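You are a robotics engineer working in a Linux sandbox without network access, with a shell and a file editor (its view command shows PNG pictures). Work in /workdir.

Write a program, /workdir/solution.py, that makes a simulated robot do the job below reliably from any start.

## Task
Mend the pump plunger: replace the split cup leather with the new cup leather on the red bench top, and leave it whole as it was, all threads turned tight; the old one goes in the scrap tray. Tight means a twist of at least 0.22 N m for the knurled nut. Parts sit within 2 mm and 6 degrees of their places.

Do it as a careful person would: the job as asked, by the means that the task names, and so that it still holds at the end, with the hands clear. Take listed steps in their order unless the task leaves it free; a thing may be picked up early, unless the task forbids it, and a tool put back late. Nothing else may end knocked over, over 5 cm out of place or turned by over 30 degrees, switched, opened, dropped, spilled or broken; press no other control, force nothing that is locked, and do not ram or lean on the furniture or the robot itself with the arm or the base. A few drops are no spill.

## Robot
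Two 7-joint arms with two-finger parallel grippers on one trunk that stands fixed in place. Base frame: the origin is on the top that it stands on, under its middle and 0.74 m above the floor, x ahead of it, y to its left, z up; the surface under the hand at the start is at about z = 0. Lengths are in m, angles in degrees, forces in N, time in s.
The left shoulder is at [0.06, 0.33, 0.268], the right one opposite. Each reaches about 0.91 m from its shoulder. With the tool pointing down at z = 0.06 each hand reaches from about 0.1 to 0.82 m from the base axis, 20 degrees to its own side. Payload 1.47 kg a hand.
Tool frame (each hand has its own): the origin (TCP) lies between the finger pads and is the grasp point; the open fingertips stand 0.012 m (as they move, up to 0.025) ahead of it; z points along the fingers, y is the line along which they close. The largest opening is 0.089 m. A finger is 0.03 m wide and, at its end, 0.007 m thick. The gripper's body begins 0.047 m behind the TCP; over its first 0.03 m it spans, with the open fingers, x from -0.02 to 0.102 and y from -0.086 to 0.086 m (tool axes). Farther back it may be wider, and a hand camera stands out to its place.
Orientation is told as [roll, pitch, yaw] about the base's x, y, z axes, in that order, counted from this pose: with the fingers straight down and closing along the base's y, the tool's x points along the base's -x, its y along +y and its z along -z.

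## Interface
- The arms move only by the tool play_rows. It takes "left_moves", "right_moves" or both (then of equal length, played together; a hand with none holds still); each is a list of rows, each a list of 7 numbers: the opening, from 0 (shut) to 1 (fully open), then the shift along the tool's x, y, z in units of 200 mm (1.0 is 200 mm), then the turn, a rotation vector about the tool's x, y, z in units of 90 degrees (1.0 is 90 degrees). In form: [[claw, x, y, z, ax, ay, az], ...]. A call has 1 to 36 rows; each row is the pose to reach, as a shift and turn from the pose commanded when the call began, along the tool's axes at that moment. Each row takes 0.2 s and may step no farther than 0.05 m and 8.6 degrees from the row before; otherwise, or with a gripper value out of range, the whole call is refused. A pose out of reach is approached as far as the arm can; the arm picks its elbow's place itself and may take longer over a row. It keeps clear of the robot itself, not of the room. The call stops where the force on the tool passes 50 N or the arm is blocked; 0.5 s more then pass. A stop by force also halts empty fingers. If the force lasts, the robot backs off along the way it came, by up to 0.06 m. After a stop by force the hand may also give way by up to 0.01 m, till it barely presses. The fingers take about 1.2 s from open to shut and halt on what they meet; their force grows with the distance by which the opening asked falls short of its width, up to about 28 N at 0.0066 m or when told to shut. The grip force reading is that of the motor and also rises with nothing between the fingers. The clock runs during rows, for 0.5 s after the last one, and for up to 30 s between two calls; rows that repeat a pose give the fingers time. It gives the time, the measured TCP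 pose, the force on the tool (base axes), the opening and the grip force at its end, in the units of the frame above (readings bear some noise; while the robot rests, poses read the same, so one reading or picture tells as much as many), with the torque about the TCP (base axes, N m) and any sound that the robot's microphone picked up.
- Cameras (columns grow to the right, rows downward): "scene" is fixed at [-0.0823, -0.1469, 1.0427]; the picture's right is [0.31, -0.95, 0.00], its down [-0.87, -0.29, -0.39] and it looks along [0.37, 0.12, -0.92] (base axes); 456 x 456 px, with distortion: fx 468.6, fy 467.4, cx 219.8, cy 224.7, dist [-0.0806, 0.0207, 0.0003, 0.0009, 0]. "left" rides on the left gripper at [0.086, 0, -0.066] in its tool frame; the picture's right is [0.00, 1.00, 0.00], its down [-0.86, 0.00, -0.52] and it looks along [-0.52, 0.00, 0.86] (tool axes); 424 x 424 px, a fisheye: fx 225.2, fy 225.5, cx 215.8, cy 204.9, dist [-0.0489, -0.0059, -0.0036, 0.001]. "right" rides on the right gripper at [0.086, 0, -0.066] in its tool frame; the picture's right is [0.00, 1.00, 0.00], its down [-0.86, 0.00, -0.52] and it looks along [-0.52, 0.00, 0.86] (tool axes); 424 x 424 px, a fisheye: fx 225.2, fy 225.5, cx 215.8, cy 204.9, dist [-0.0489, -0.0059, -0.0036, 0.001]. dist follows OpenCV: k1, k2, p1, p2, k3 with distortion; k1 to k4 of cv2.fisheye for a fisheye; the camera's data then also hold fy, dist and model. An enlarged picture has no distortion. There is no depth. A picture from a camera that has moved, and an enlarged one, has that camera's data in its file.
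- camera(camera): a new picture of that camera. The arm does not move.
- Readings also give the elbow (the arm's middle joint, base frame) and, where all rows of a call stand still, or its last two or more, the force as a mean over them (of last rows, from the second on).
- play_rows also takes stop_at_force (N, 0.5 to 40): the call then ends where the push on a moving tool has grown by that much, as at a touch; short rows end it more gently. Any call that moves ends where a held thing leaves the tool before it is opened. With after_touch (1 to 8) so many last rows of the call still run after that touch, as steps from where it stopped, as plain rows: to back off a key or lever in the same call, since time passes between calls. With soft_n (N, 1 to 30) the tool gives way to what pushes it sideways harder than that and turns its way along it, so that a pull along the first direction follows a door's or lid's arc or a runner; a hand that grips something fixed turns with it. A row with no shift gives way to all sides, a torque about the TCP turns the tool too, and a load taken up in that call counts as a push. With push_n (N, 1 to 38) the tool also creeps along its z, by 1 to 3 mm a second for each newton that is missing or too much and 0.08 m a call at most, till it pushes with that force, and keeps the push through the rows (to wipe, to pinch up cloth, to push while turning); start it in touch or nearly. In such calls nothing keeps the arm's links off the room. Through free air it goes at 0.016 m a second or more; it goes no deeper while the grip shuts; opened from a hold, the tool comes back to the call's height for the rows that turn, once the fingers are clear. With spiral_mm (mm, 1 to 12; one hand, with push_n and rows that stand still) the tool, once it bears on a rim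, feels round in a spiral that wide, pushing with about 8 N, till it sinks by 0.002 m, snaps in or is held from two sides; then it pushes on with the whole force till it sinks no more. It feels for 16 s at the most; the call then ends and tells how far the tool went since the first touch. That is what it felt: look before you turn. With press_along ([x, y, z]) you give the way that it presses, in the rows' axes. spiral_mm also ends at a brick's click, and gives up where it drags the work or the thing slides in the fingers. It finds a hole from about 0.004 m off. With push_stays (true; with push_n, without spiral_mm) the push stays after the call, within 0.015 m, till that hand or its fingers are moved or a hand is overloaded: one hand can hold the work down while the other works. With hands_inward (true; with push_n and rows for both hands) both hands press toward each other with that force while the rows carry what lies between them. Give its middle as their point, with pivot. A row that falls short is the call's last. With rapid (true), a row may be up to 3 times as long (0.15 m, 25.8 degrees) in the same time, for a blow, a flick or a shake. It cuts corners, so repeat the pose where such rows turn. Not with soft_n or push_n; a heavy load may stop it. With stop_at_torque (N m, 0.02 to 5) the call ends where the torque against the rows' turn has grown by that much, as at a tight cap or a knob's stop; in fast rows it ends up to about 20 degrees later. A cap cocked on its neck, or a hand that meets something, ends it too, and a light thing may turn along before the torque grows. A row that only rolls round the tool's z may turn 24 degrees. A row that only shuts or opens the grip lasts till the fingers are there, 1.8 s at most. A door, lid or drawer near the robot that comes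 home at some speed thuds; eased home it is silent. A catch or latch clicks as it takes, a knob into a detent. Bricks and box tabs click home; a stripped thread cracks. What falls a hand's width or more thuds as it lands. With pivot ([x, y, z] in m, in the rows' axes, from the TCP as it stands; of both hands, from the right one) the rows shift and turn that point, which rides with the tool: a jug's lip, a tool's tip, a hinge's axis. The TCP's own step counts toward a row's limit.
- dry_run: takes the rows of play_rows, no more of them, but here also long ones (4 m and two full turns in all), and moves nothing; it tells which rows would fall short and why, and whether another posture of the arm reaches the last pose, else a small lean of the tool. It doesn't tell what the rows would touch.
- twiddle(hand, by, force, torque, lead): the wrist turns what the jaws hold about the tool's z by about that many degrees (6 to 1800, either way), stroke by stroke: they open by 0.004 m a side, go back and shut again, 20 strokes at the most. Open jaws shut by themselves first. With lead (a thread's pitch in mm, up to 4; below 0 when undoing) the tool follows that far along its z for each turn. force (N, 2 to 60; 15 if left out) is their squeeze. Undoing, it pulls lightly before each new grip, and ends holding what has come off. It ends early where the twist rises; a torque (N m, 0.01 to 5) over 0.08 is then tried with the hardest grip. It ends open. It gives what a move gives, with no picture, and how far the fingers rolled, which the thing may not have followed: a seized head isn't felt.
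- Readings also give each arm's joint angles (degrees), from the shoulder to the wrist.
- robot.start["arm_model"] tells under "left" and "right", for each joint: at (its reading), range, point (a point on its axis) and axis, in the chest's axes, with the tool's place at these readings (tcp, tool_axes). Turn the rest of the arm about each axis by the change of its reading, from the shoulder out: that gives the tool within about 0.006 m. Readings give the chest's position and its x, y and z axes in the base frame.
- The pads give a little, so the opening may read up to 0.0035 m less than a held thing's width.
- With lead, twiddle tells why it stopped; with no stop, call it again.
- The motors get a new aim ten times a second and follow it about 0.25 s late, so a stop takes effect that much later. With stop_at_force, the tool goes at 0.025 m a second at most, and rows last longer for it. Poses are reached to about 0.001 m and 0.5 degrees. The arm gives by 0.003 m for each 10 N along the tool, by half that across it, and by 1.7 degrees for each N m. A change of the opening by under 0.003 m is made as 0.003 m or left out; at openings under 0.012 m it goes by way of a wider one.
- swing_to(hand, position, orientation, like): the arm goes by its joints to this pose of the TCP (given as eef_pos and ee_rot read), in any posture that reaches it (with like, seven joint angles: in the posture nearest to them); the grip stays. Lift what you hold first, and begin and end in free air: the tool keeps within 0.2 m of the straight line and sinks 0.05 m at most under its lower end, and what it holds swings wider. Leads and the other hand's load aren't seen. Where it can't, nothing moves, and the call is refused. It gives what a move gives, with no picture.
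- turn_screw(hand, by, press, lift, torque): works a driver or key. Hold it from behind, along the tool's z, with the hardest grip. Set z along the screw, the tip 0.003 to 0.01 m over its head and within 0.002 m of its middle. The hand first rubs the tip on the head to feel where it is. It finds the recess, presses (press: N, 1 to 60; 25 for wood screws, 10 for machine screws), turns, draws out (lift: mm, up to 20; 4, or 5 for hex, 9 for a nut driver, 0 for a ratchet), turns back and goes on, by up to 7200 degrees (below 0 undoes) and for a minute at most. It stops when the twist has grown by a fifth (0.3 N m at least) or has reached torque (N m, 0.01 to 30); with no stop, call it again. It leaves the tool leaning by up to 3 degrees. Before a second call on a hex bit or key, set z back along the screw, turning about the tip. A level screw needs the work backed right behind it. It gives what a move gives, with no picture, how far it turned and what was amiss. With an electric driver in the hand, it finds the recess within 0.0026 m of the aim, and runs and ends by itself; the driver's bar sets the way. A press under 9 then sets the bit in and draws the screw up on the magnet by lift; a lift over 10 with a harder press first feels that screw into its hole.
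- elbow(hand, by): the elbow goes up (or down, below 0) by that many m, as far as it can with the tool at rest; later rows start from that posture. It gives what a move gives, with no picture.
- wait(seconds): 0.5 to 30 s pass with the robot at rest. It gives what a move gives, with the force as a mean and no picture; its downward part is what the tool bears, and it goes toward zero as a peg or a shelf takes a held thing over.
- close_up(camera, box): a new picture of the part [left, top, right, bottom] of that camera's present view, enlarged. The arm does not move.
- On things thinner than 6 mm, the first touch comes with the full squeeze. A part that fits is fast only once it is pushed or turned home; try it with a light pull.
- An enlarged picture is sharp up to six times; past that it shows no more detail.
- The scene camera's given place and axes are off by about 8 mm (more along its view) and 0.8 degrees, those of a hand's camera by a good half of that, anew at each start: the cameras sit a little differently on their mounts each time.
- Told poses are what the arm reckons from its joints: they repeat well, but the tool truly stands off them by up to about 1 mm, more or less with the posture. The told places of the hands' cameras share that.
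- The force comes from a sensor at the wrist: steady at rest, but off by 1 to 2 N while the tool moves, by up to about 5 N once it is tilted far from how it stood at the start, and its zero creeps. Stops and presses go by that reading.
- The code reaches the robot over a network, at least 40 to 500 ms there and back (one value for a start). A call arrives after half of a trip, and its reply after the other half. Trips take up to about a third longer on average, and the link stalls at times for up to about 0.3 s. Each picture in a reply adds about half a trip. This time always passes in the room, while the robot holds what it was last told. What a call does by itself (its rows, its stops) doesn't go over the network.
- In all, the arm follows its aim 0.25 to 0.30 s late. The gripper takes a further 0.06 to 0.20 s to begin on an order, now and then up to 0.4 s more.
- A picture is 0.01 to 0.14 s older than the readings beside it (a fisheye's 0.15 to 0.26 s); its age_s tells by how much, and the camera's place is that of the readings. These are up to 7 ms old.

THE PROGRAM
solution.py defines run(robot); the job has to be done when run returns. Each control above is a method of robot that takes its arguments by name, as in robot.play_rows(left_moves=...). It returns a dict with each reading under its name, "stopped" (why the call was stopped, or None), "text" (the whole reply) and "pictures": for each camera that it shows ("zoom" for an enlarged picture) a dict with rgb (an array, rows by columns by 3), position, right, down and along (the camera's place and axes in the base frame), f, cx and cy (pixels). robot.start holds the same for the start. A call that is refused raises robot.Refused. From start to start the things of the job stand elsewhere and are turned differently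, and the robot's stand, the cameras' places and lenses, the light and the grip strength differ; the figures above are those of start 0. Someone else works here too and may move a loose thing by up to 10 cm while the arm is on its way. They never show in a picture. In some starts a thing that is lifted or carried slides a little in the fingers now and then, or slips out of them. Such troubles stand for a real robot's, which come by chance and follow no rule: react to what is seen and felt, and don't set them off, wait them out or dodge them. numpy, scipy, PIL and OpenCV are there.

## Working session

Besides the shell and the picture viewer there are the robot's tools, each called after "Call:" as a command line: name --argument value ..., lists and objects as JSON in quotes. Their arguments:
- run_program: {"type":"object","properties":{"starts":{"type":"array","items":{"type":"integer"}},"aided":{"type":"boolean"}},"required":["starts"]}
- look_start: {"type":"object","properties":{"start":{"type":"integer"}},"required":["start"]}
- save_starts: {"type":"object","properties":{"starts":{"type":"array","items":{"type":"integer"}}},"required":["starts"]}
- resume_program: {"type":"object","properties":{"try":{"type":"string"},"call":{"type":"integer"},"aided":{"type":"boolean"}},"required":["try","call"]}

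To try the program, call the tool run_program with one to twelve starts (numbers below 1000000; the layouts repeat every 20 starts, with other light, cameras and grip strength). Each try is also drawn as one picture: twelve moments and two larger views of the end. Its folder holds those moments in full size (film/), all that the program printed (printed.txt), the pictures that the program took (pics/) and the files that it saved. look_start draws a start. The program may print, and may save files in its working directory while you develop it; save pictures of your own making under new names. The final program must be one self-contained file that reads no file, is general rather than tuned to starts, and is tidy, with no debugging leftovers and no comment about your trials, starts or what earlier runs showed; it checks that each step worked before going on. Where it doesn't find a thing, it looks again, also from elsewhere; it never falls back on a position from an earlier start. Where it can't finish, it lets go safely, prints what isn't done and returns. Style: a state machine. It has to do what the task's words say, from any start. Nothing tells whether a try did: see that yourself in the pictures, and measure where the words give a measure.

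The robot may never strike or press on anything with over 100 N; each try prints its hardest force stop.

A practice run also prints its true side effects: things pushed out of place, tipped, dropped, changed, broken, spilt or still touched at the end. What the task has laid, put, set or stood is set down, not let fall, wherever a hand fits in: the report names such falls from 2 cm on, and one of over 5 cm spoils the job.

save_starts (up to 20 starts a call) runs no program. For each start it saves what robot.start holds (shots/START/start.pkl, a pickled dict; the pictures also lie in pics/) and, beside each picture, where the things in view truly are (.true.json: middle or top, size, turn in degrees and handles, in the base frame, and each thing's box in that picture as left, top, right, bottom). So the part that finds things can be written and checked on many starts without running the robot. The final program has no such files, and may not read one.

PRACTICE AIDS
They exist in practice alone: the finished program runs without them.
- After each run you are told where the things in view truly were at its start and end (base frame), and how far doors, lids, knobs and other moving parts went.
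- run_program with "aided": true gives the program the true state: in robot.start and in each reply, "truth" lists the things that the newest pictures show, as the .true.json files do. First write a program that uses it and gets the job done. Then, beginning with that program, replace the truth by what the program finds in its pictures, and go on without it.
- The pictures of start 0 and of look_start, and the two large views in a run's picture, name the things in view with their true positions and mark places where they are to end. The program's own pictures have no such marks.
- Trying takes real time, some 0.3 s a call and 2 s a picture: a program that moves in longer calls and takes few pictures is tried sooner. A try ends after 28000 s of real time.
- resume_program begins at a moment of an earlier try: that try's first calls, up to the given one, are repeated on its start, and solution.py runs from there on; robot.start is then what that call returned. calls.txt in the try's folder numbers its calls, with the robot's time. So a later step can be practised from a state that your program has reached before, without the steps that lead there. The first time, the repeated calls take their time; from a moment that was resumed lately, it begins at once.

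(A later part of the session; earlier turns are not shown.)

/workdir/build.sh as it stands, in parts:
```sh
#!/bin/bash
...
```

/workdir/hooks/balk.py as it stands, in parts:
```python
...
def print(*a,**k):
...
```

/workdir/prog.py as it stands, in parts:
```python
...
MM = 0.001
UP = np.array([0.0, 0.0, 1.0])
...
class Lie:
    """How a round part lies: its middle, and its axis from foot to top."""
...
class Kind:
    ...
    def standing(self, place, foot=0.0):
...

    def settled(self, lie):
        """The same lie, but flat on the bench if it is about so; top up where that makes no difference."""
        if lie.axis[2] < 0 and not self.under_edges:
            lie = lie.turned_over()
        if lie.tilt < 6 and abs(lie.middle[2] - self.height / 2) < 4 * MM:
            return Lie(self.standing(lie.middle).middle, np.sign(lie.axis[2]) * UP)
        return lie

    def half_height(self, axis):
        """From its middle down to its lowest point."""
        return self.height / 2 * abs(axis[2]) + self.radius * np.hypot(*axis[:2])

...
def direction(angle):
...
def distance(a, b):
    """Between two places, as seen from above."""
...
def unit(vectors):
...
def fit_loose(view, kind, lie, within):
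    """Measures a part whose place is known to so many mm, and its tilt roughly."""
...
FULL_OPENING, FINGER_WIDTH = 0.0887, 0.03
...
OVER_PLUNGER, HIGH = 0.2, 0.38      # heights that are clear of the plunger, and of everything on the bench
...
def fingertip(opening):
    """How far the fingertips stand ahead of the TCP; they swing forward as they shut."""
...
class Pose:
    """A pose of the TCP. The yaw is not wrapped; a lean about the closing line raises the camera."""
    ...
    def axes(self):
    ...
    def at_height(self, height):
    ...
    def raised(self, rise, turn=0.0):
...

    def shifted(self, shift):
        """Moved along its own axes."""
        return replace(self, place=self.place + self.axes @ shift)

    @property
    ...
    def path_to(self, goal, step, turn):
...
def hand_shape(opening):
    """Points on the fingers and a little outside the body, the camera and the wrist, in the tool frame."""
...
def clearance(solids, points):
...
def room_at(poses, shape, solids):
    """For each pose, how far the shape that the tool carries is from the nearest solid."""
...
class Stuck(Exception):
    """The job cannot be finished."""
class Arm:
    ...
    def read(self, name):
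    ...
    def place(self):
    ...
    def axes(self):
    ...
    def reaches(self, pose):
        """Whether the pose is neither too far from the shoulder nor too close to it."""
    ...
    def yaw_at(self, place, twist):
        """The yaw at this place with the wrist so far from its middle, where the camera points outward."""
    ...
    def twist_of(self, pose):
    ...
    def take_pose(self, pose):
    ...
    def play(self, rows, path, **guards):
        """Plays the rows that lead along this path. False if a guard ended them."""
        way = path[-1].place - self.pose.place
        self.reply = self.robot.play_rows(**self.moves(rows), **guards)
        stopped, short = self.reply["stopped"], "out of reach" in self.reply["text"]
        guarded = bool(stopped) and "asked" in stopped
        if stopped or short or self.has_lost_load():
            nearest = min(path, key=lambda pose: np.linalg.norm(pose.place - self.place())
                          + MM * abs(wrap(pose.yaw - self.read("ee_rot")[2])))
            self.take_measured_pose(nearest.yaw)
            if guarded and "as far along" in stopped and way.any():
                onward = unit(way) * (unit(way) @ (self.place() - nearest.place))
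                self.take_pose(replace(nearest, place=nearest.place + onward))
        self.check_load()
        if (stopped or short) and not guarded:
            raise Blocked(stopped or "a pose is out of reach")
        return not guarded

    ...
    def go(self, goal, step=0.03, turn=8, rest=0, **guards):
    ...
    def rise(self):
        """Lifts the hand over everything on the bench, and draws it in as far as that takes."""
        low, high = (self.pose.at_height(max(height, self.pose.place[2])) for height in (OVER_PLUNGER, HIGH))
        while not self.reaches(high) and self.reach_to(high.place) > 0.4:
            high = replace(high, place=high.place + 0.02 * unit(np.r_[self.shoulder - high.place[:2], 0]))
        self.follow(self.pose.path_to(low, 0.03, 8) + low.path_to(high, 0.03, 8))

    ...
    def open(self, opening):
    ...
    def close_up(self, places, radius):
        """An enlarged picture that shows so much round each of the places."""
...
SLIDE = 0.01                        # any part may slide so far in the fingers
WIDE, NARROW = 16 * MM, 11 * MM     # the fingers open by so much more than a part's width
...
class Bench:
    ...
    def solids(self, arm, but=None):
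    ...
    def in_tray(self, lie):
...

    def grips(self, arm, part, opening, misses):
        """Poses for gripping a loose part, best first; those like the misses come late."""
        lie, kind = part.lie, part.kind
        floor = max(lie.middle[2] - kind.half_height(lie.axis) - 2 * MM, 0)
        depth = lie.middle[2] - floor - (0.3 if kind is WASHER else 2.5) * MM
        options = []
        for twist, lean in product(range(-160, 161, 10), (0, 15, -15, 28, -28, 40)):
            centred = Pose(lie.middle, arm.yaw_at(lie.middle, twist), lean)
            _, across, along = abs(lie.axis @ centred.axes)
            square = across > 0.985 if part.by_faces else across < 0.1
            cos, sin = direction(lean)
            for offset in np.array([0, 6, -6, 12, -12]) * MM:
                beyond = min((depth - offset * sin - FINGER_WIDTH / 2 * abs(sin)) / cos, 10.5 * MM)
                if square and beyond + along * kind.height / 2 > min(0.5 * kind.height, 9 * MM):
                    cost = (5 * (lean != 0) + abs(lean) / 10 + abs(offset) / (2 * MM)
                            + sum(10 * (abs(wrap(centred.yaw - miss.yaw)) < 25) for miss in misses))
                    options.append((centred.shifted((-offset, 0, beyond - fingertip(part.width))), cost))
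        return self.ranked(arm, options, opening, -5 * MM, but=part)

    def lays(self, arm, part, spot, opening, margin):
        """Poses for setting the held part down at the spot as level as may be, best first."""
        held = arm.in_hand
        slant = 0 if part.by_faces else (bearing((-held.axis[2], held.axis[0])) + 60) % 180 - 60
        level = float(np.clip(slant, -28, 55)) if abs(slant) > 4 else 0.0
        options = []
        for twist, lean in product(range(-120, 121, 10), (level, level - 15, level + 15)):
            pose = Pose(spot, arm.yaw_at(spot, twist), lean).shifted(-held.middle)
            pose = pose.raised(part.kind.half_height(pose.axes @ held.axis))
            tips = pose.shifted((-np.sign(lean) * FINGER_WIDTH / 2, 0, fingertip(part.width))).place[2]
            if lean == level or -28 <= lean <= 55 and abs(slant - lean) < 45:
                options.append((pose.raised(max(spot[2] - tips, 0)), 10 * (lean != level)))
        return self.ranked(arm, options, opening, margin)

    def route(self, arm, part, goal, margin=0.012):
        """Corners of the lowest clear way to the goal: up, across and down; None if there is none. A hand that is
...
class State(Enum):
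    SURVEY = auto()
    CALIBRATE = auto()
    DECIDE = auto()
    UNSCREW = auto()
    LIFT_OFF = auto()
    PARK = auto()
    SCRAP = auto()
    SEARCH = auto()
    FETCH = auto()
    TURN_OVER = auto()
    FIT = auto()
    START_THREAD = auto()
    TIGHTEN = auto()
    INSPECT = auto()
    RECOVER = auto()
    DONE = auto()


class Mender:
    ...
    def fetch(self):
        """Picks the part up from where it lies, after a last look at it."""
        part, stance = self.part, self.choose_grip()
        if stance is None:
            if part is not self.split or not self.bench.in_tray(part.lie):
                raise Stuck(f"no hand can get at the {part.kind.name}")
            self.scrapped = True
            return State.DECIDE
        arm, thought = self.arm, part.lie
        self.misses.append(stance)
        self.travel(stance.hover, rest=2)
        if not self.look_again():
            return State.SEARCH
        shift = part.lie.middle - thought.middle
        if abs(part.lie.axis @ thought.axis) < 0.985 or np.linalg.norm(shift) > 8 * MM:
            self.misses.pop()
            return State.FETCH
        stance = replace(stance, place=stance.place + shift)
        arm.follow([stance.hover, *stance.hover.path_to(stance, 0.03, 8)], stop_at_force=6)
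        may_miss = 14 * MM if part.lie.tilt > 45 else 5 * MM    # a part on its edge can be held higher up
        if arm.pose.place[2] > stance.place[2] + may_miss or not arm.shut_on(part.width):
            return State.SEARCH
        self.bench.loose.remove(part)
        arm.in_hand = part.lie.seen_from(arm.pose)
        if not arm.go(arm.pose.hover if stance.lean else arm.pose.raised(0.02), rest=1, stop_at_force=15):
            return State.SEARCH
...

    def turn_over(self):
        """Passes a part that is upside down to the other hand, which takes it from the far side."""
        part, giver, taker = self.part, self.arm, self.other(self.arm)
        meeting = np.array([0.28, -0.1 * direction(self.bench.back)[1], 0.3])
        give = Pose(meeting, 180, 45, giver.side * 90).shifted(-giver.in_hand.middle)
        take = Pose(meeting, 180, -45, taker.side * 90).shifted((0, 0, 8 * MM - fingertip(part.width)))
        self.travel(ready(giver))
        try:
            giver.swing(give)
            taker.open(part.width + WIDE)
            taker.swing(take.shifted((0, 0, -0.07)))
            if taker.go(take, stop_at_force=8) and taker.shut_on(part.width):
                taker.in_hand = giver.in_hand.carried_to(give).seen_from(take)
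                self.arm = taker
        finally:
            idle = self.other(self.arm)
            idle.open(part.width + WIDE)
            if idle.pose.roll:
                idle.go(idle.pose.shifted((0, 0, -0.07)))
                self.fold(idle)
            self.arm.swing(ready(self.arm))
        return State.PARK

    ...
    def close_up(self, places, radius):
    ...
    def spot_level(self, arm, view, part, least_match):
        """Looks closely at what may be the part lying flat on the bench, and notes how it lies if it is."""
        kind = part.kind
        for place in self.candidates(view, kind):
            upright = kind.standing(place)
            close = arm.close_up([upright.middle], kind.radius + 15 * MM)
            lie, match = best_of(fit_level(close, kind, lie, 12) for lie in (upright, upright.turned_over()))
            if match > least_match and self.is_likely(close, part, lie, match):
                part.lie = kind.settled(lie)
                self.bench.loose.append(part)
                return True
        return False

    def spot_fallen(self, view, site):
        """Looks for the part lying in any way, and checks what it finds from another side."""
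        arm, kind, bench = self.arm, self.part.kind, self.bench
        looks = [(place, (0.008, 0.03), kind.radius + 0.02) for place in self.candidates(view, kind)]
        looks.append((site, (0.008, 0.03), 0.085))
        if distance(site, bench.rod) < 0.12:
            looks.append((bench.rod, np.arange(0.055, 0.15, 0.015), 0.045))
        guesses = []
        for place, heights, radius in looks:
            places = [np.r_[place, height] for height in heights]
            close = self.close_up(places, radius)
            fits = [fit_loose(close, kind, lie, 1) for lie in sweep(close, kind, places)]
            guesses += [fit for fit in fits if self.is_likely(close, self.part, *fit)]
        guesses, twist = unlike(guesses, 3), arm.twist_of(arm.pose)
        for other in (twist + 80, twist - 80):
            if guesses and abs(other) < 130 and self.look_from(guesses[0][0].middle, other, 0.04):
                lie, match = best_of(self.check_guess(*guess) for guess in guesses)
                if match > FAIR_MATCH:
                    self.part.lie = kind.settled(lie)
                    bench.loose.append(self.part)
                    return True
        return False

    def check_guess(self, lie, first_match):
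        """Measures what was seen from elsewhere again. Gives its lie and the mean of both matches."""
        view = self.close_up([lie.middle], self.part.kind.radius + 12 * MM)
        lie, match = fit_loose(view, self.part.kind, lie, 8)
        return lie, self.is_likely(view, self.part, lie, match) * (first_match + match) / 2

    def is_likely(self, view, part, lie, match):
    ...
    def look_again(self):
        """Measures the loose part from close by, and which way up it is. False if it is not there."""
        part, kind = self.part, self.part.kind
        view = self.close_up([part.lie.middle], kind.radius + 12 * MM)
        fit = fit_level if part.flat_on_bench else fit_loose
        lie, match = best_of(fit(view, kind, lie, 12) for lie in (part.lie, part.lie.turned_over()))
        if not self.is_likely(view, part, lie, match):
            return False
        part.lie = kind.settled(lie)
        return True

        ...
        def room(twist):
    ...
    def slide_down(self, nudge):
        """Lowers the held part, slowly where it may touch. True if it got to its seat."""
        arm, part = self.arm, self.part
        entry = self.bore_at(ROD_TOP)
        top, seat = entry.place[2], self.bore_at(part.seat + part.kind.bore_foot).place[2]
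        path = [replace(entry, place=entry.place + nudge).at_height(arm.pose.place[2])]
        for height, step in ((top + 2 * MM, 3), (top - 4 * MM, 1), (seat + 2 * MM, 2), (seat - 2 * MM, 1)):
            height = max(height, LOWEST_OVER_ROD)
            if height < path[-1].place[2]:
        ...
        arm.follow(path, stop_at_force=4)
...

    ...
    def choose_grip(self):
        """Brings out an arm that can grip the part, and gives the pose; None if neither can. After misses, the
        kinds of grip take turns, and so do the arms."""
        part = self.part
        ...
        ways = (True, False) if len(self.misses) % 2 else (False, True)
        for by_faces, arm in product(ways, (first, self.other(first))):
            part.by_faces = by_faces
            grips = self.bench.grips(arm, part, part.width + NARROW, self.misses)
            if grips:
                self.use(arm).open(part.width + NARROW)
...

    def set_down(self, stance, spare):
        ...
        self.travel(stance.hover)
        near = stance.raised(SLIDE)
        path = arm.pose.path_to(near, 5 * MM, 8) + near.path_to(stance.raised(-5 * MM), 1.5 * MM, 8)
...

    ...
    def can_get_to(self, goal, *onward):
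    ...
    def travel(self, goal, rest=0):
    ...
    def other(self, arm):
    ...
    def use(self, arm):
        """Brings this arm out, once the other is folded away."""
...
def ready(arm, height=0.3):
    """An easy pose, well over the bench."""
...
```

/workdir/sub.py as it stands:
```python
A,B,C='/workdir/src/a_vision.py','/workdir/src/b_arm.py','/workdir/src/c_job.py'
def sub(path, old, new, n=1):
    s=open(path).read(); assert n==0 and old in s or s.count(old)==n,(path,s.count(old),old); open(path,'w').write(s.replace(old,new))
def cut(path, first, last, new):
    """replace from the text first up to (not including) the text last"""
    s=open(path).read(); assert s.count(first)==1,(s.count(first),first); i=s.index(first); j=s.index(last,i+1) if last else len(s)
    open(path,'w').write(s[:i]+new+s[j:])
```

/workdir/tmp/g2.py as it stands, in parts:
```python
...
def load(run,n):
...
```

```bash
cd /workdir && for r in 051_start83006 051_start82003 051_start83004; do echo == $r; tail -12 runs/$r/log.txt | cut -c1-170; done; cat > tmp/g4.py <<'E'
import sys,glob; sys.path.insert(0,'tmp')
from g2 import *
for r in ('051_start83006','051_start82003','051_start83004'):
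    st=pickle.loads(zlib.decompress(open(f'runs/{r}/states.pkl','rb').read()))
    m=load(r,sorted(st)[-1]); b=m.bench; part=m.part; print(r,part.lie,b.rod,b.back,b.leaflet)
    def ranked(arm,options,opening,margin,but=None):
        options=[(p,c) for p,c in options if arm.reaches(p)]
        if not options: print('  none reach'); return []
        poses=[p for p,c in options]; sol=b.solids(arm,but); room=room_at(poses,hand_shape(opening),sol)
        for k in np.argsort(-room)[:4]:
            print('  ',arm.hand,'room',round(room[k]*1e3,1),'twist',round(arm.twist_of(poses[k])),'lean',poses[k].lean,np.round(poses[k].place*1e3),[(i,round(room_at([poses[k]],hand_shape(opening),[s])[0]*1e3)) for i,s in enumerate(sol) if room_at([poses[k]],hand_shape(opening),[s])[0]<0.003])
    b.ranked=ranked
    for bf in (False,True):
        part.by_faces=bf
        for arm in m.arms: b.grips(arm,part,part.width+NARROW,[])
E
python tmp/g4.py
```

```text
== 051_start83006
DROP fibre washer d 63 rel [73, 11, 2] T ([0.343, -0.089, 0.002], 0) @ 259
SEARCH fibre washer @ 259
  260 [491.7]  r p[0.3618, -0.0809, 0.2005] r[0.1, 0.0, -132.6] F[-0.1, 0.3, -0.2] Mz-0.01 g0.0887 j[25, -14, 14, 136, 4, 58, -11] T[0.343, -0.089, 0.002] y-91 t0 [20]   
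   261 dry every row is in reach
  262 [493.4]  r p[0.3618, -0.081, 0.2] r[0.1, 0.0, -140.5] F[-0.1, 0.3, -0.4] Mz-0.01 g0.0887 j[24, -14, 15, 136, 4, 58, -3] T[0.343, -0.089, 0.002] y-91 t0    E r0.1 t-
   263 camera
   264 close_up
    FIT level fibre washer [342.7, -88.8, 2.1] t 0 az 27 exp [344.0, -88.0, 2.0] m 0.97 c 1.0
    FIT level fibre washer [342.7, -88.8, 2.1] t 180 az -153 exp [344.0, -88.0, 2.0] m 0.97 c 1.0
DECIDE fibre washer @ 264
FETCH fibre washer @ 264
END real 995
== 051_start82003
  241 [412.6]  r p[0.1702, -0.0004, 0.1731] r[0.3, -0.1, -148.3] F[-0.2, 0.1, -0.8] Mz-0.01 g0.05 j[55, -20, 16, 146, 6, 54, 34] T[0.17, 0.0, 0.155] y-90 t0    E r0.2 t-0
  242 [413.4]  r p[0.1702, -0.0005, 0.1727] r[0.3, -0.1, -148.3] F[-0.1, 0.0, -0.8] Mz-0.01 g0.05 j[55, -20, 16, 146, 6, 54, 34] T[0.17, 0.0, 0.155] y-90 t0    E r0.1 t-0
  243 [420.3]  r p[0.1705, -0.0001, 0.1277] r[-0.1, -0.2, -148.3] F[-0.5, 0.1, 0.7] Mz0.0 g0.05 j[55, -15, 17, 150, 6, 45, 35] T[0.171, 0.0, 0.11] y-90 t0 [4] STOP 31   E
  244 [421.5]  r p[0.1705, -0.0001, 0.1277] r[-0.1, -0.2, -148.3] F[-0.2, 0.1, 0.5] Mz0.0 g0.0662 j[55, -15, 17, 150, 6, 45, 35] T[0.171, 0.0, 0.11] y-90 t0   
  245 [422.5]  r p[0.1701, -0.0012, 0.1698] r[-0.1, -0.1, -148.3] F[-0.3, -0.3, 0.1] Mz-0.02 g0.0662 j[55, -20, 16, 147, 7, 53, 34] T[0.171, 0.0, 0.11] y-90 t0    E r-0.6
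  246 [423.7]  r p[0.1709, -0.0003, 0.1698] r[-0.1, -0.2, -148.3] F[-0.3, -0.3, 0.0] Mz-0.01 g0.0662 j[55, -20, 16, 146, 7, 53, 34] T[0.171, 0.0, 0.11] y-90 t0    E r0.3 
   247 close_up
    FIT level iron follower [170.5, -0.0, 109.3] t 0 az 122 exp [170.2, -0.4, 109.5] m 0.92 c 0.99
DECIDE iron follower @ 247
FETCH fibre washer @ 247
  248 [425.9]  r p[0.1699, -0.0003, 0.2003] r[-0.2, -0.1, -148.3] F[0.2, 0.3, 0.1] Mz-0.02 g0.0662 j[54, -23, 16, 143, 7, 59, 34] T[0.088, -0.011, 0.002] y87 t180 [20]   
END real 847
== 051_start83004
    FIT loose knurled nut [215.9, 46.0, -8.7] t 85 az -132 exp [213.6, 49.0, -27.8] m 0.52 c 0.31
   132 close_up
    FIT loose knurled nut [263.8, 115.9, 105.9] t 115 az 91 exp [263.9, 114.9, 102.3] m 0.53 c 0.04
    FIT loose knurled nut [259.2, 78.7, 130.0] t 0 az -135 exp [262.3, 92.9, 114.5] m 0.67 c 0.25
   133 dry every row is in reach
  134 [197.9]  l p[0.0873, 0.1422, 0.1998] r[0.0, 0.0, 154.5] F[0.5, 0.3, 0.1] Mz-0.02 g0.0888 j[61, -66, 17, 165, 15, 80, 40] T[0.041, 0.245, 0.018] y-81 t90    E r-0.2 
   135 close_up
    FIT loose knurled nut [40.3, 247.9, 15.4] t 90 az -171 exp [37.8, 250.8, 14.9] m 0.81 c 0.99
   136 close_up
    FIT loose knurled nut [43.9, 241.6, 26.3] t 88 az 9 exp [42.4, 242.2, 22.9] m 0.58 c 1.0
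FETCH knurled nut @ 136
END real 427
051_start83006 Lie(middle=array([ 0.34267191, -0.0888367 ,  0.002     ]), axis=array([0., 0., 1.])) [ 0.27012203 -0.10042755] 0 (array([0.43577477, 0.07551275]), np.int64(-16))
   left room -9.3 twist -130 lean 28 [343. -89.  28.] [(3, -7), (7, -4), (8, -9), (10, 2)]
   left room -9.3 twist -120 lean 28 [343. -89.  28.] [(3, -3), (7, -3), (8, -9), (10, 2)]
   left room -9.3 twist -100 lean 28 [343. -89.  28.] [(3, -1), (7, -4), (8, -9), (9, -2), (10, 0)]
   left room -9.3 twist -110 lean 28 [343. -89.  28.] [(3, -1), (7, -3), (8, -9), (10, 2)]
   right room -9.3 twist 160 lean 28 [343. -89.  28.] [(3, 0), (7, -5), (8, -9), (9, 0), (10, 1)]
   right room -9.3 twist 120 lean 28 [343. -89.  28.] [(3, -9), (7, -8), (8, -9), (9, -1), (10, 2)]
   right room -9.3 twist 130 lean 28 [343. -89.  28.] [(3, -8), (7, -1), (8, -9), (10, 2)]
   right room -9.3 twist 150 lean 28 [343. -89.  28.] [(3, -2), (7, -6), (8, -9), (10, 2)]
  none reach
  none reach
051_start82003 Lie(middle=array([ 0.08843339, -0.01134379,  0.002     ]), axis=array([0., 0., 1.])) [ 0.17024227 -0.00035745] 0 (array([0.39077477, 0.04551275]), np.int64(-16))
   left room -10.0 twist 41 lean -15 [84. -7. 27.] [(1, -4), (2, -3), (8, -10), (9, -3)]
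   left room -10.2 twist 30 lean 0 [ 88. -11.  24.] [(0, -5), (1, -8), (2, -10), (8, -9), (9, -6), (10, -5)]
   left room -10.2 twist 40 lean 0 [ 88. -11.  24.] [(0, -3), (1, -7), (2, -10), (8, -9), (9, -4), (10, -3)]
   left room -10.7 twist 39 lean 0 [ 93. -16.  24.] [(0, 2), (1, -3), (2, -10), (8, -11), (9, -6), (10, -7)]
   right room -10.0 twist -131 lean -15 [84. -7. 27.] [(1, -4), (2, -3), (8, -10), (9, -3)]
   right room -10.2 twist -140 lean 0 [ 88. -11.  24.] [(0, -5), (1, -8), (2, -10), (8, -9), (9, -6), (10, -5)]
   right room -10.2 twist -130 lean 0 [ 88. -11.  24.] [(0, -3), (1, -7), (2, -10), (8, -10), (9, -3), (10, -3)]
   right room -10.8 twist -129 lean 0 [ 93. -16.  24.] [(0, 2), (1, -3), (2, -10), (8, -11), (9, -6), (10, -7)]
  none reach
  none reach
051_start83004 Lie(middle=array([0.04025033, 0.24790473, 0.01540814]), axis=array([-0.98723161, -0.15922222, -0.00469333])) [0.26163598 0.09357358] -45 (array([0.46687882, 0.13009419]), np.int64(-49))
   left room -31.3 twist -65 lean -28 [ 32. 247.  31.] [(5, -31)]
   left room -35.5 twist 118 lean 40 [ 28. 246.  30.] [(5, -35)]
   left room -35.5 twist 110 lean 40 [ 41. 248.  33.] [(5, -36)]
   left room -35.5 twist 113 lean 40 [ 36. 247.  30.] [(5, -36)]
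   right room -69.2 twist 99 lean -28 [ 32. 246.  31.] [(5, -69)]
   right room -71.9 twist 98 lean -15 [ 24. 245.  29.] [(5, -72)]
   right room -76.0 twist 100 lean -28 [ 39. 248.  31.] [(5, -76)]
   right room -78.1 twist 99 lean -15 [ 30. 246.  29.] [(5, -78)]
   left room -8.1 twist 20 lean -28 [ 40. 246.  32.] [(5, -8)]
   left room -10.4 twist 29 lean -28 [ 41. 246.  32.] [(5, -10)]
   left room -13.6 twist 21 lean -28 [ 40. 252.  34.] [(5, -14)]
   left room -15.5 twist 31 lean -28 [ 39. 252.  34.] [(5, -16)]
   right room -80.5 twist 0 lean 40 [ 40. 242.  31.] [(5, -80)]
   right room -85.7 twist 0 lean 40 [ 40. 248.  34.] [(5, -86)]
   right room -86.0 twist 10 lean 40 [ 41. 243.  31.] [(5, -86)]
   right room -91.3 twist 10 lean 40 [ 40. 248.  34.] [(5, -91)]
```

```bash
cd /workdir && rm -rf src_v4 && cp -r src src_v4 && cat > tmp/e5.py <<'E'
from sub import *
sub(A,'''    def settled(self, lie):
        """The same lie, but flat on the bench if it is about so; top up where that makes no difference."""
''','''    def settled(self, lie, view):
        """The same lie, but resting on the bench if it is about so; top up where that makes no difference.
        A part on its edge shows little of how far off it is."""
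''')
sub(A,'''np.sign(lie.axis[2]) * UP)
        return lie
''','''np.sign(lie.axis[2]) * UP)
        over, sight = lie.middle[2] - self.half_height(lie.axis), lie.middle - view.position
        if lie.tilt > 80 and abs(over) < 0.03 and distance(lie.middle, view.rod) > 0.09:
            return Lie(lie.middle - sight * over / sight[2], lie.axis)
        return lie
''')
sub(C,'''                part.lie = kind.settled(lie)
                self.bench.loose.append(part)''','''                part.lie = kind.settled(lie, close)
                self.bench.loose.append(part)''')
sub(C,"self.part.lie = kind.settled(lie)","self.part.lie = lie")
sub(C,'''        view = self.close_up([lie.middle], self.part.kind.radius + 12 * MM)
        lie, match = fit_loose(view, self.part.kind, lie, 8)
        return lie, self.is_likely(view, self.part, lie, match) * (first_match + match) / 2
''','''        kind = self.part.kind
        view = self.close_up([lie.middle], kind.radius + 12 * MM)
        lie, match = fit_loose(view, kind, lie, 8)
        return kind.settled(lie, view), self.is_likely(view, self.part, lie, match) * (first_match + match) / 2
''')
sub(C,'''        if not self.is_likely(view, part, lie, match):
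            return False
        part.lie = kind.settled(lie)
''','''        lie = kind.settled(lie, view)
        if not self.is_likely(view, part, lie, match):
            return False
        part.lie = lie
''')
sub(C,"near = stance.raised(SLIDE)","near = stance.raised(part.kind.radius if part.by_faces else SLIDE)")
sub(C,'''    def lays(self, arm''','''    def hooks(self, arm, part):
        """For a part that lies flat: a shift that takes it out into the open, and poses in which a corner of the
        shut fingers dips into its bore and has room for that shift, best first."""
        solids, middle = self.solids(arm, but=part), part.lie.middle
        shares = np.linspace(0.2, 1, 5)[:, None]

        def room(shift):
            gaps = clearance(solids, (middle + shares * shift) * (1, 1, 0))
            return gaps[-1] + 5 * min(gaps.min() - part.kind.radius, 0)

        shift = max((np.r_[0.07 * direction(angle), 0] for angle in range(0, 360, 10)), key=room)
        bore = middle + (part.kind.height / 2 - 3 * MM) * UP
        poses = [Pose(bore, arm.yaw_at(bore, twist), lean).shifted((np.sign(lean) * FINGER_WIDTH / 2, 0, -fingertip(0)))
                 for twist, lean in product(range(-160, 161, 10), (28, -28, 40, 52))]
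        options = [(pose, 0) for pose in poses
                   if room_at(pose.path_to(pose.moved(shift), 0.015, 8), hand_shape(0), solids).min() > 0]
        return shift, self.ranked(arm, options, 0, 0, but=part)

    def lays(self, arm''')
sub(B,'''    def shifted(self, shift):
        """Moved along its own axes."""
        return replace(self, place=self.place + self.axes @ shift)
''','''    def moved(self, shift):
        return replace(self, place=self.place + shift)

    def shifted(self, shift):
        """Moved along its own axes."""
        return self.moved(self.axes @ shift)
''')
sub(B,"high = replace(high, place=high.place + 0.02 * unit(np.r_[self.shoulder - high.place[:2], 0]))","high = high.moved(0.02 * unit(np.r_[self.shoulder - high.place[:2], 0]))")
sub(B,"self.take_pose(replace(nearest, place=nearest.place + onward))","self.take_pose(nearest.moved(onward))")
sub(C,"stance = replace(stance, place=stance.place + shift)","stance = stance.moved(shift)")
sub(C,"path = [replace(entry, place=entry.place + nudge).at_height(","path = [entry.moved(nudge).at_height(")
sub(C,'''    FETCH = auto()
''','''    FETCH = auto()
    DRAG = auto()
''')
sub(C,'''            if part is not self.split or not self.bench.in_tray(part.lie):
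                raise Stuck(f"no hand can get at the {part.kind.name}")
            self.scrapped = True
            return State.DECIDE
''','''            if part is not self.split or not self.bench.in_tray(part.lie):
                return State.DRAG
            self.scrapped = True
            return State.DECIDE
''')
sub(C,'''    def turn_over(self):''','''    def drag(self):
        """Hooks a part that no hand can grip by its bore, and draws it out into the open."""
        part = self.part
        for arm in (self.arm, self.other(self.arm)) if part.flat_on_bench else ():
            shift, hooks = self.bench.hooks(arm, part)
            if hooks:
                self.use(arm).open(0.0)
            for hook in hooks[:20]:
                if self.can_get_to(hook.hover, hook, hook.moved(shift)):
                    self.travel(hook.hover)
                    arm.go(hook, step=3 * MM, stop_at_force=4)
                    arm.go(arm.pose.moved(shift), step=5 * MM, stop_at_force=10)
                    part.lie = part.kind.standing(part.lie.middle + arm.pose.place - hook.place)
                    arm.go(arm.pose.hover)
                    return State.SEARCH
        raise Stuck(f"no hand can get at the {part.kind.name}")

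    def turn_over(self):''')
E
PYTHONPATH=. python tmp/e5.py && ./build.sh hook hooks/drop.py && awk 'length>120' prog.py && cat > tmp/g5.py <<'E'
import sys,glob; sys.path.insert(0,'tmp')
from g2 import *
for r in ('051_start83006','051_start82003'):
    st=pickle.loads(zlib.decompress(open(f'runs/{r}/states.pkl','rb').read()))
    m=load(r,sorted(st)[-1]); b=m.bench; part=m.part; print(r,part.lie,m.arm.hand)
    for arm in m.arms:
        shift,h=b.hooks(arm,part); print(arm.hand,np.round(shift*1e3),len(h))
        arm.opening=0
        for p in h[:6]: print('   ',round(arm.twist_of(p)),p.lean,np.round(p.place*1e3),np.round(room_at([p,p.hover],hand_shape(0),b.solids(arm,part))*1e3),b.route(arm,part,p.hover) is not None)
E
python tmp/g5.py
```

```text
python3.13: can't open file '/workdir/tmp/g5.py': [Errno 2] No such file or directory
```

```bash
cd /workdir && cat sub.py; diff -r src src_v4 | head -20; ./build.sh hook hooks/drop.py; echo rc $?; awk 'length>120' prog.py
```

```text
A,B,C='/workdir/src/a_vision.py','/workdir/src/b_arm.py','/workdir/src/c_job.py'
def sub(path, old, new, n=1):
    s=open(path).read(); assert n==0 and old in s or s.count(old)==n,(path,s.count(old),old); open(path,'w').write(s.replace(old,new))
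def cut(path, first, last, new):
    """replace from the text first up to (not including) the text last"""
    s=open(path).read(); assert s.count(first)==1,(s.count(first),first); i=s.index(first); j=s.index(last,i+1) if last else len(s)
    open(path,'w').write(s[:i]+new+s[j:])
diff -r src/a_vision.py src_v4/a_vision.py
73,75c73,74
<     def settled(self, lie, view):
<         """The same lie, but resting on the bench if it is about so; top up where that makes no difference.
<         A part on its edge shows little of how far off it is."""
---
>     def settled(self, lie):
>         """The same lie, but flat on the bench if it is about so; top up where that makes no difference."""
80,82d78
<         over, sight = lie.middle[2] - self.half_height(lie.axis), lie.middle - view.position
<         if lie.tilt > 80 and abs(over) < 0.03 and distance(lie.middle, view.rod) > 0.09:
<             return Lie(lie.middle - sight * over / sight[2], lie.axis)
diff -r src/b_arm.py src_v4/b_arm.py
43,45d42
<     def moved(self, shift):
<         return replace(self, place=self.place + shift)
< 
48c45
<         return self.moved(self.axes @ shift)
---
rc 1
```

```bash
cd /workdir && cat > tmp/g5.py <<'E'
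import sys,glob; sys.path.insert(0,'tmp')
from g2 import *
for r in ('051_start83006','051_start82003'):
    st=pickle.loads(zlib.decompress(open(f'runs/{r}/states.pkl','rb').read()))
    m=load(r,sorted(st)[-1]); b=m.bench; part=m.part; print(r,part.lie,m.arm.hand)
    for arm in m.arms:
        shift,h=b.hooks(arm,part); print(arm.hand,np.round(shift*1e3),len(h))
        arm.opening=0
        for p in h[:6]: print('   ',round(arm.twist_of(p)),p.lean,np.round(p.place*1e3),np.round(room_at([p,p.hover],hand_shape(0),b.solids(arm,part))*1e3),b.route(arm,part,p.hover) is not None)
E
python tmp/g5.py
```

```text
051_start83006 Lie(middle=array([ 0.34267191, -0.0888367 ,  0.002     ]), axis=array([0., 0., 1.])) right
left [12. 69.  0.] 0
right [12. 69.  0.] 0
051_start82003 Lie(middle=array([ 0.08843339, -0.01134379,  0.002     ]), axis=array([0., 0., 1.])) right
left [-24. -66.   0.] 0
right [-24. -66.   0.] 0
```

```bash
cd /workdir && cat > tmp/g6.py <<'E'
import sys,glob; sys.path.insert(0,'tmp')
from g2 import *
for r in ('051_start83006','051_start82003'):
    st=pickle.loads(zlib.decompress(open(f'runs/{r}/states.pkl','rb').read()))
    m=load(r,sorted(st)[-1]); b=m.bench; part=m.part; print(r,part.lie,m.arm.hand)
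    for arm in m.arms[1:]:
        bore=part.lie.middle+(part.kind.height/2-3*MM)*UP; sol=b.solids(arm,part)
        for roll in (0,15,-15,25,-25):
          poses=[Pose(bore,arm.yaw_at(bore,t),l,roll).shifted((np.sign(l)*FINGER_WIDTH/2,0,-fingertip(0))) for t,l in product(range(-180,180,10),(15,28,-15,-28,40,52,65))]
          room=room_at(poses,hand_shape(0),sol)
          for k in np.argsort(-room)[:3]:
            print('  ',arm.hand,'roll',roll,'room',round(room[k]*1e3,1),'yaw',round(poses[k].yaw),'twist',round(arm.twist_of(poses[k])),'lean',poses[k].lean,np.round(poses[k].place*1e3),[(i,round(room_at([poses[k]],hand_shape(0),[s])[0]*1e3)) for i,s in enumerate(sol) if room_at([poses[k]],hand_shape(0),[s])[0]<0.005])
print(np.round(hand_shape(0)[:48:3]*1e3))
E
python tmp/g6.py
```

```text
051_start83006 Lie(middle=array([ 0.34267191, -0.0888367 ,  0.002     ]), axis=array([0., 0., 1.])) right
   right roll 0 room -3.0 yaw 100 twist -121 lean 52 [341. -79.  28.] [(3, 1), (8, -3), (9, 3)]
   right roll 0 room -5.4 yaw 100 twist -122 lean 65 [340. -73.  25.] [(3, -3), (8, 3), (10, 5), (15, -5)]
   right roll 0 room -6.1 yaw 110 twist -112 lean 65 [337. -74.  25.] [(8, -4), (9, -6), (10, 4), (15, -5)]
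   right roll 15 room -3.0 yaw 120 twist -102 lean 65 [341. -73.  25.] [(3, 1), (9, 2), (15, -3)]
   right roll 15 room -4.0 yaw 130 twist -92 lean 65 [338. -73.  25.] [(8, -4), (9, -4), (10, 3), (15, -3)]
   right roll 15 room -5.3 yaw 240 twist 19 lean -28 [336. -88.  29.] [(3, -5), (9, 0), (10, 3)]
   right roll -15 room -2.1 yaw 250 twist 32 lean 65 [ 344. -105.   25.] [(3, -2), (8, 0), (9, -1), (11, 5), (14, 5)]
   right roll -15 room -2.2 yaw 350 twist 129 lean 28 [342. -82.  29.] [(3, 1), (7, -2), (8, -2), (10, -1)]
   right roll -15 room -3.5 yaw 320 twist 99 lean 15 [340. -79.  28.] [(3, -2), (8, -3), (10, -3)]
   right roll 25 room -2.2 yaw 190 twist -31 lean 15 [349. -77.  26.] [(3, -1), (8, -2), (15, 2)]
   right roll 25 room -3.6 yaw 130 twist -92 lean 65 [342. -72.  24.] [(3, -1), (15, -4)]
   right roll 25 room -4.9 yaw 140 twist -82 lean 65 [339. -72.  24.] [(8, -3), (9, -5), (10, 2), (15, -4)]
   right roll -25 room 0.1 yaw 240 twist 22 lean 65 [ 345. -106.   24.] [(3, 0), (8, 1), (9, 2), (11, 4), (14, 4)]
   right roll -25 room -1.5 yaw 350 twist 129 lean 28 [341. -78.  27.] [(3, 2), (7, 1), (8, -1), (10, -2)]
   right roll -25 room -2.0 yaw 360 twist 139 lean 28 [340. -79.  27.] [(7, -2), (8, -2), (9, 5), (10, -2)]
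051_start82003 Lie(middle=array([ 0.08843339, -0.01134379,  0.002     ]), axis=array([0., 0., 1.])) right
   right roll 0 room -4.8 yaw 285 twist 21 lean 65 [ 92. -26.  25.] [(2, -5), (9, 3), (10, 5), (11, 1)]
   right roll 0 room -7.8 yaw 295 twist 31 lean 65 [ 95. -26.  25.] [(8, -6), (9, -8), (10, 5), (11, -1), (12, 1)]
   right roll 0 room -9.4 yaw 135 twist -131 lean -15 [83. -6. 28.] [(1, 3), (2, -3), (8, -9), (9, -1)]
   right roll 15 room -1.3 yaw 305 twist 41 lean 65 [ 92. -27.  25.] [(2, -1), (8, -1), (9, 1), (11, 0), (12, 1)]
   right roll 15 room -11.0 yaw 95 twist -169 lean 65 [93.  4. 25.] [(1, -3), (2, -11), (5, -3), (8, -9), (9, -8), (10, -6)]
   right roll 15 room -11.9 yaw 295 twist 30 lean 65 [ 89. -28.  25.] [(0, 1), (2, -12), (12, 1)]
   right roll -15 room -6.4 yaw 275 twist 12 lean 65 [ 96. -26.  25.] [(2, 5), (8, -6), (9, -4), (10, -6), (11, -1), (12, -1)]
   right roll -15 room -6.4 yaw 265 twist 1 lean 65 [ 93. -27.  25.] [(2, -4), (8, 3), (10, -6), (11, 2), (12, 2)]
   right roll -15 room -8.9 yaw 255 twist -9 lean 65 [ 91. -27.  25.] [(1, 1), (2, -9), (10, 1)]
   right roll 25 room -5.7 yaw 315 twist 51 lean 65 [ 91. -28.  24.] [(2, -6), (8, -1), (9, 3), (11, 0), (12, 2)]
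   right roll 25 room -8.8 yaw 355 twist 90 lean 40 [ 90. -22.  28.] [(0, -1), (2, -4), (8, -9), (9, -5)]
   right roll 25 room -10.8 yaw 305 twist 40 lean 65 [ 88. -28.  24.] [(0, 2), (2, -11), (12, 1)]
   right roll -25 room -4.4 yaw 245 twist -19 lean 65 [ 92. -28.  24.] [(1, 2), (2, -4), (10, 2)]
   right roll -25 room -5.0 yaw 155 twist -111 lean -28 [ 81. -19.  27.] [(2, -3), (8, -5), (9, -2), (10, 1)]
   right roll -25 room -11.3 yaw 155 twist -112 lean -15 [ 76. -17.  26.] [(0, 4), (2, -11), (8, 1)]
[[-15.  -0.  24.]
 [-15.   7.  24.]
 [  0.   0.  24.]
 [ 15.  -7.  24.]
 [-15.  -0.   0.]
 [-15.  12.   0.]
 [  0.   0.   0.]
 [ 15. -12.   0.]
 [-15.  -0. -20.]
 [-15.  22. -20.]
 [  0.   0. -20.]
 [ 15. -22. -20.]
 [-15.  -0. -40.]
 [-15.  40. -40.]
 [  0.   0. -40.]
 [ 15. -40. -40.]]
```

```bash
cd /workdir && cat > tmp/e6.py <<'E'
from sub import *
cut(C,"    def hooks(self, arm, part):","    def lays(self, arm","")
cut(C,"    def drag(self):","    def turn_over(self):","")
sub(C,"    DRAG = auto()\n","")
sub(C,"                return State.DRAG\n",'''                raise Stuck(f"no hand can get at the {part.kind.name}")\n''')
sub(C,'''    def grips(self, arm, part, opening, misses):''','''    def grips(self, arm, part, opening, margin, misses):''')
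sub(C,"self.ranked(arm, options, opening, -5 * MM, but=part)","self.ranked(arm, options, opening, margin, but=part)")
sub(C,'''        for by_faces, arm in product(ways, (first, self.other(first))):
            part.by_faces = by_faces
            grips = self.bench.grips(arm, part, part.width + NARROW, self.misses)
''','''        for margin, by_faces, arm in product((-5 * MM, -12 * MM), ways, (first, self.other(first))):
            part.by_faces = by_faces
            grips = self.bench.grips(arm, part, part.width + NARROW, margin, self.misses)
''')
sub(C,'''        kinds of grip take turns, and so do the arms."""''','''        kinds of grip take turns, and so do the arms. Grips in which the hand may brush something come last."""''')
E
PYTHONPATH=. python tmp/e6.py; ./build.sh hook hooks/drop.py; awk 'length>120' prog.py; cat > tmp/g5.py <<'E'
import sys,glob; sys.path.insert(0,'tmp')
from g2 import *
for r in ('051_start83006','051_start82003','051_start83004'):
    st=pickle.loads(zlib.decompress(open(f'runs/{r}/states.pkl','rb').read()))
    m=load(r,sorted(st)[-1]); b=m.bench; part=m.part; print(r,part.lie,m.arm.hand)
    for part.by_faces,arm in product((False,True),m.arms):
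        arm.opening=part.width+NARROW; h=b.grips(arm,part,arm.opening,-0.012,[]); print(arm.hand,part.by_faces,len(h))
        if arm is not m.arm: arm.pose=ready(arm,HIGH)
        for p in h[:8]: print('   ',round(arm.twist_of(p)),p.lean,np.round(p.place*1e3),np.round(room_at([p,p.hover],hand_shape(arm.opening),b.solids(arm,part))*1e3),b.route(arm,part,p.hover) is not None)
E
python tmp/g5.py
```

```text
051_start83006 Lie(middle=array([ 0.34267191, -0.0888367 ,  0.002     ]), axis=array([0., 0., 1.])) right
left False 8
    0 0 [349. -99.  24.] [-12.  -1.] False
    -100 28 [343. -89.  28.] [-9. -8.] False
    -110 28 [343. -89.  28.] [-9.  0.] False
    -120 28 [343. -89.  28.] [-9. -3.] False
    -130 28 [343. -89.  28.] [-9. -8.] False
    109 15 [346. -84.  27.] [-11.  -4.] False
    -140 28 [343. -89.  28.] [ -9. -10.] False
    -150 28 [343. -89.  28.] [-11.  -8.] False
right False 6
    120 28 [343. -89.  28.] [ -9. -10.] False
    130 28 [343. -89.  28.] [-9. -9.] False
    140 28 [343. -89.  28.] [-9. -5.] False
    150 28 [343. -89.  28.] [-9. -1.] False
    160 28 [343. -89.  28.] [-9. -7.] False
    10 15 [346. -84.  27.] [-11.  -4.] False
left True 0
right True 0
051_start82003 Lie(middle=array([ 0.08843339, -0.01134379,  0.002     ]), axis=array([0., 0., 1.])) right
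left False 10
    30 0 [ 88. -11.  24.] [-10.  -7.] False
    40 0 [ 88. -11.  24.] [-10.  -7.] False
    39 0 [ 93. -16.  24.] [-11.  -7.] False
    41 0 [84. -7. 24.] [-11.  -7.] False
    31 0 [85. -6. 24.] [-11. -11.] False
    -41 0 [92. -6. 24.] [-12. -12.] False
    39 0 [ 97. -20.  24.] [-11.  -6.] False
    -41 0 [95. -2. 24.] [-12. -11.] False
right False 11
    -130 0 [ 88. -11.  24.] [-10.  -7.] False
    -140 0 [ 88. -11.  24.] [-10.  -7.] False
    -129 0 [ 93. -16.  24.] [-11.  -7.] False
    -131 0 [84. -7. 24.] [-11.  -8.] False
    -141 0 [85. -6. 24.] [-11. -11.] False
    151 0 [92. -6. 24.] [-12. -12.] False
    -128 0 [ 97. -20.  24.] [-11.  -6.] False
    -132 0 [80. -3. 24.] [-12. -12.] False
left True 0
right True 0
051_start83004 Lie(middle=array([0.04025033, 0.24790473, 0.01540814]), axis=array([-0.98723161, -0.15922222, -0.00469333])) left
left False 0
right False 0
left True 2
    20 -28 [ 40. 246.  32.] [-8. 12.] True
    29 -28 [ 41. 246.  32.] [-10.  12.] True
right True 0
```

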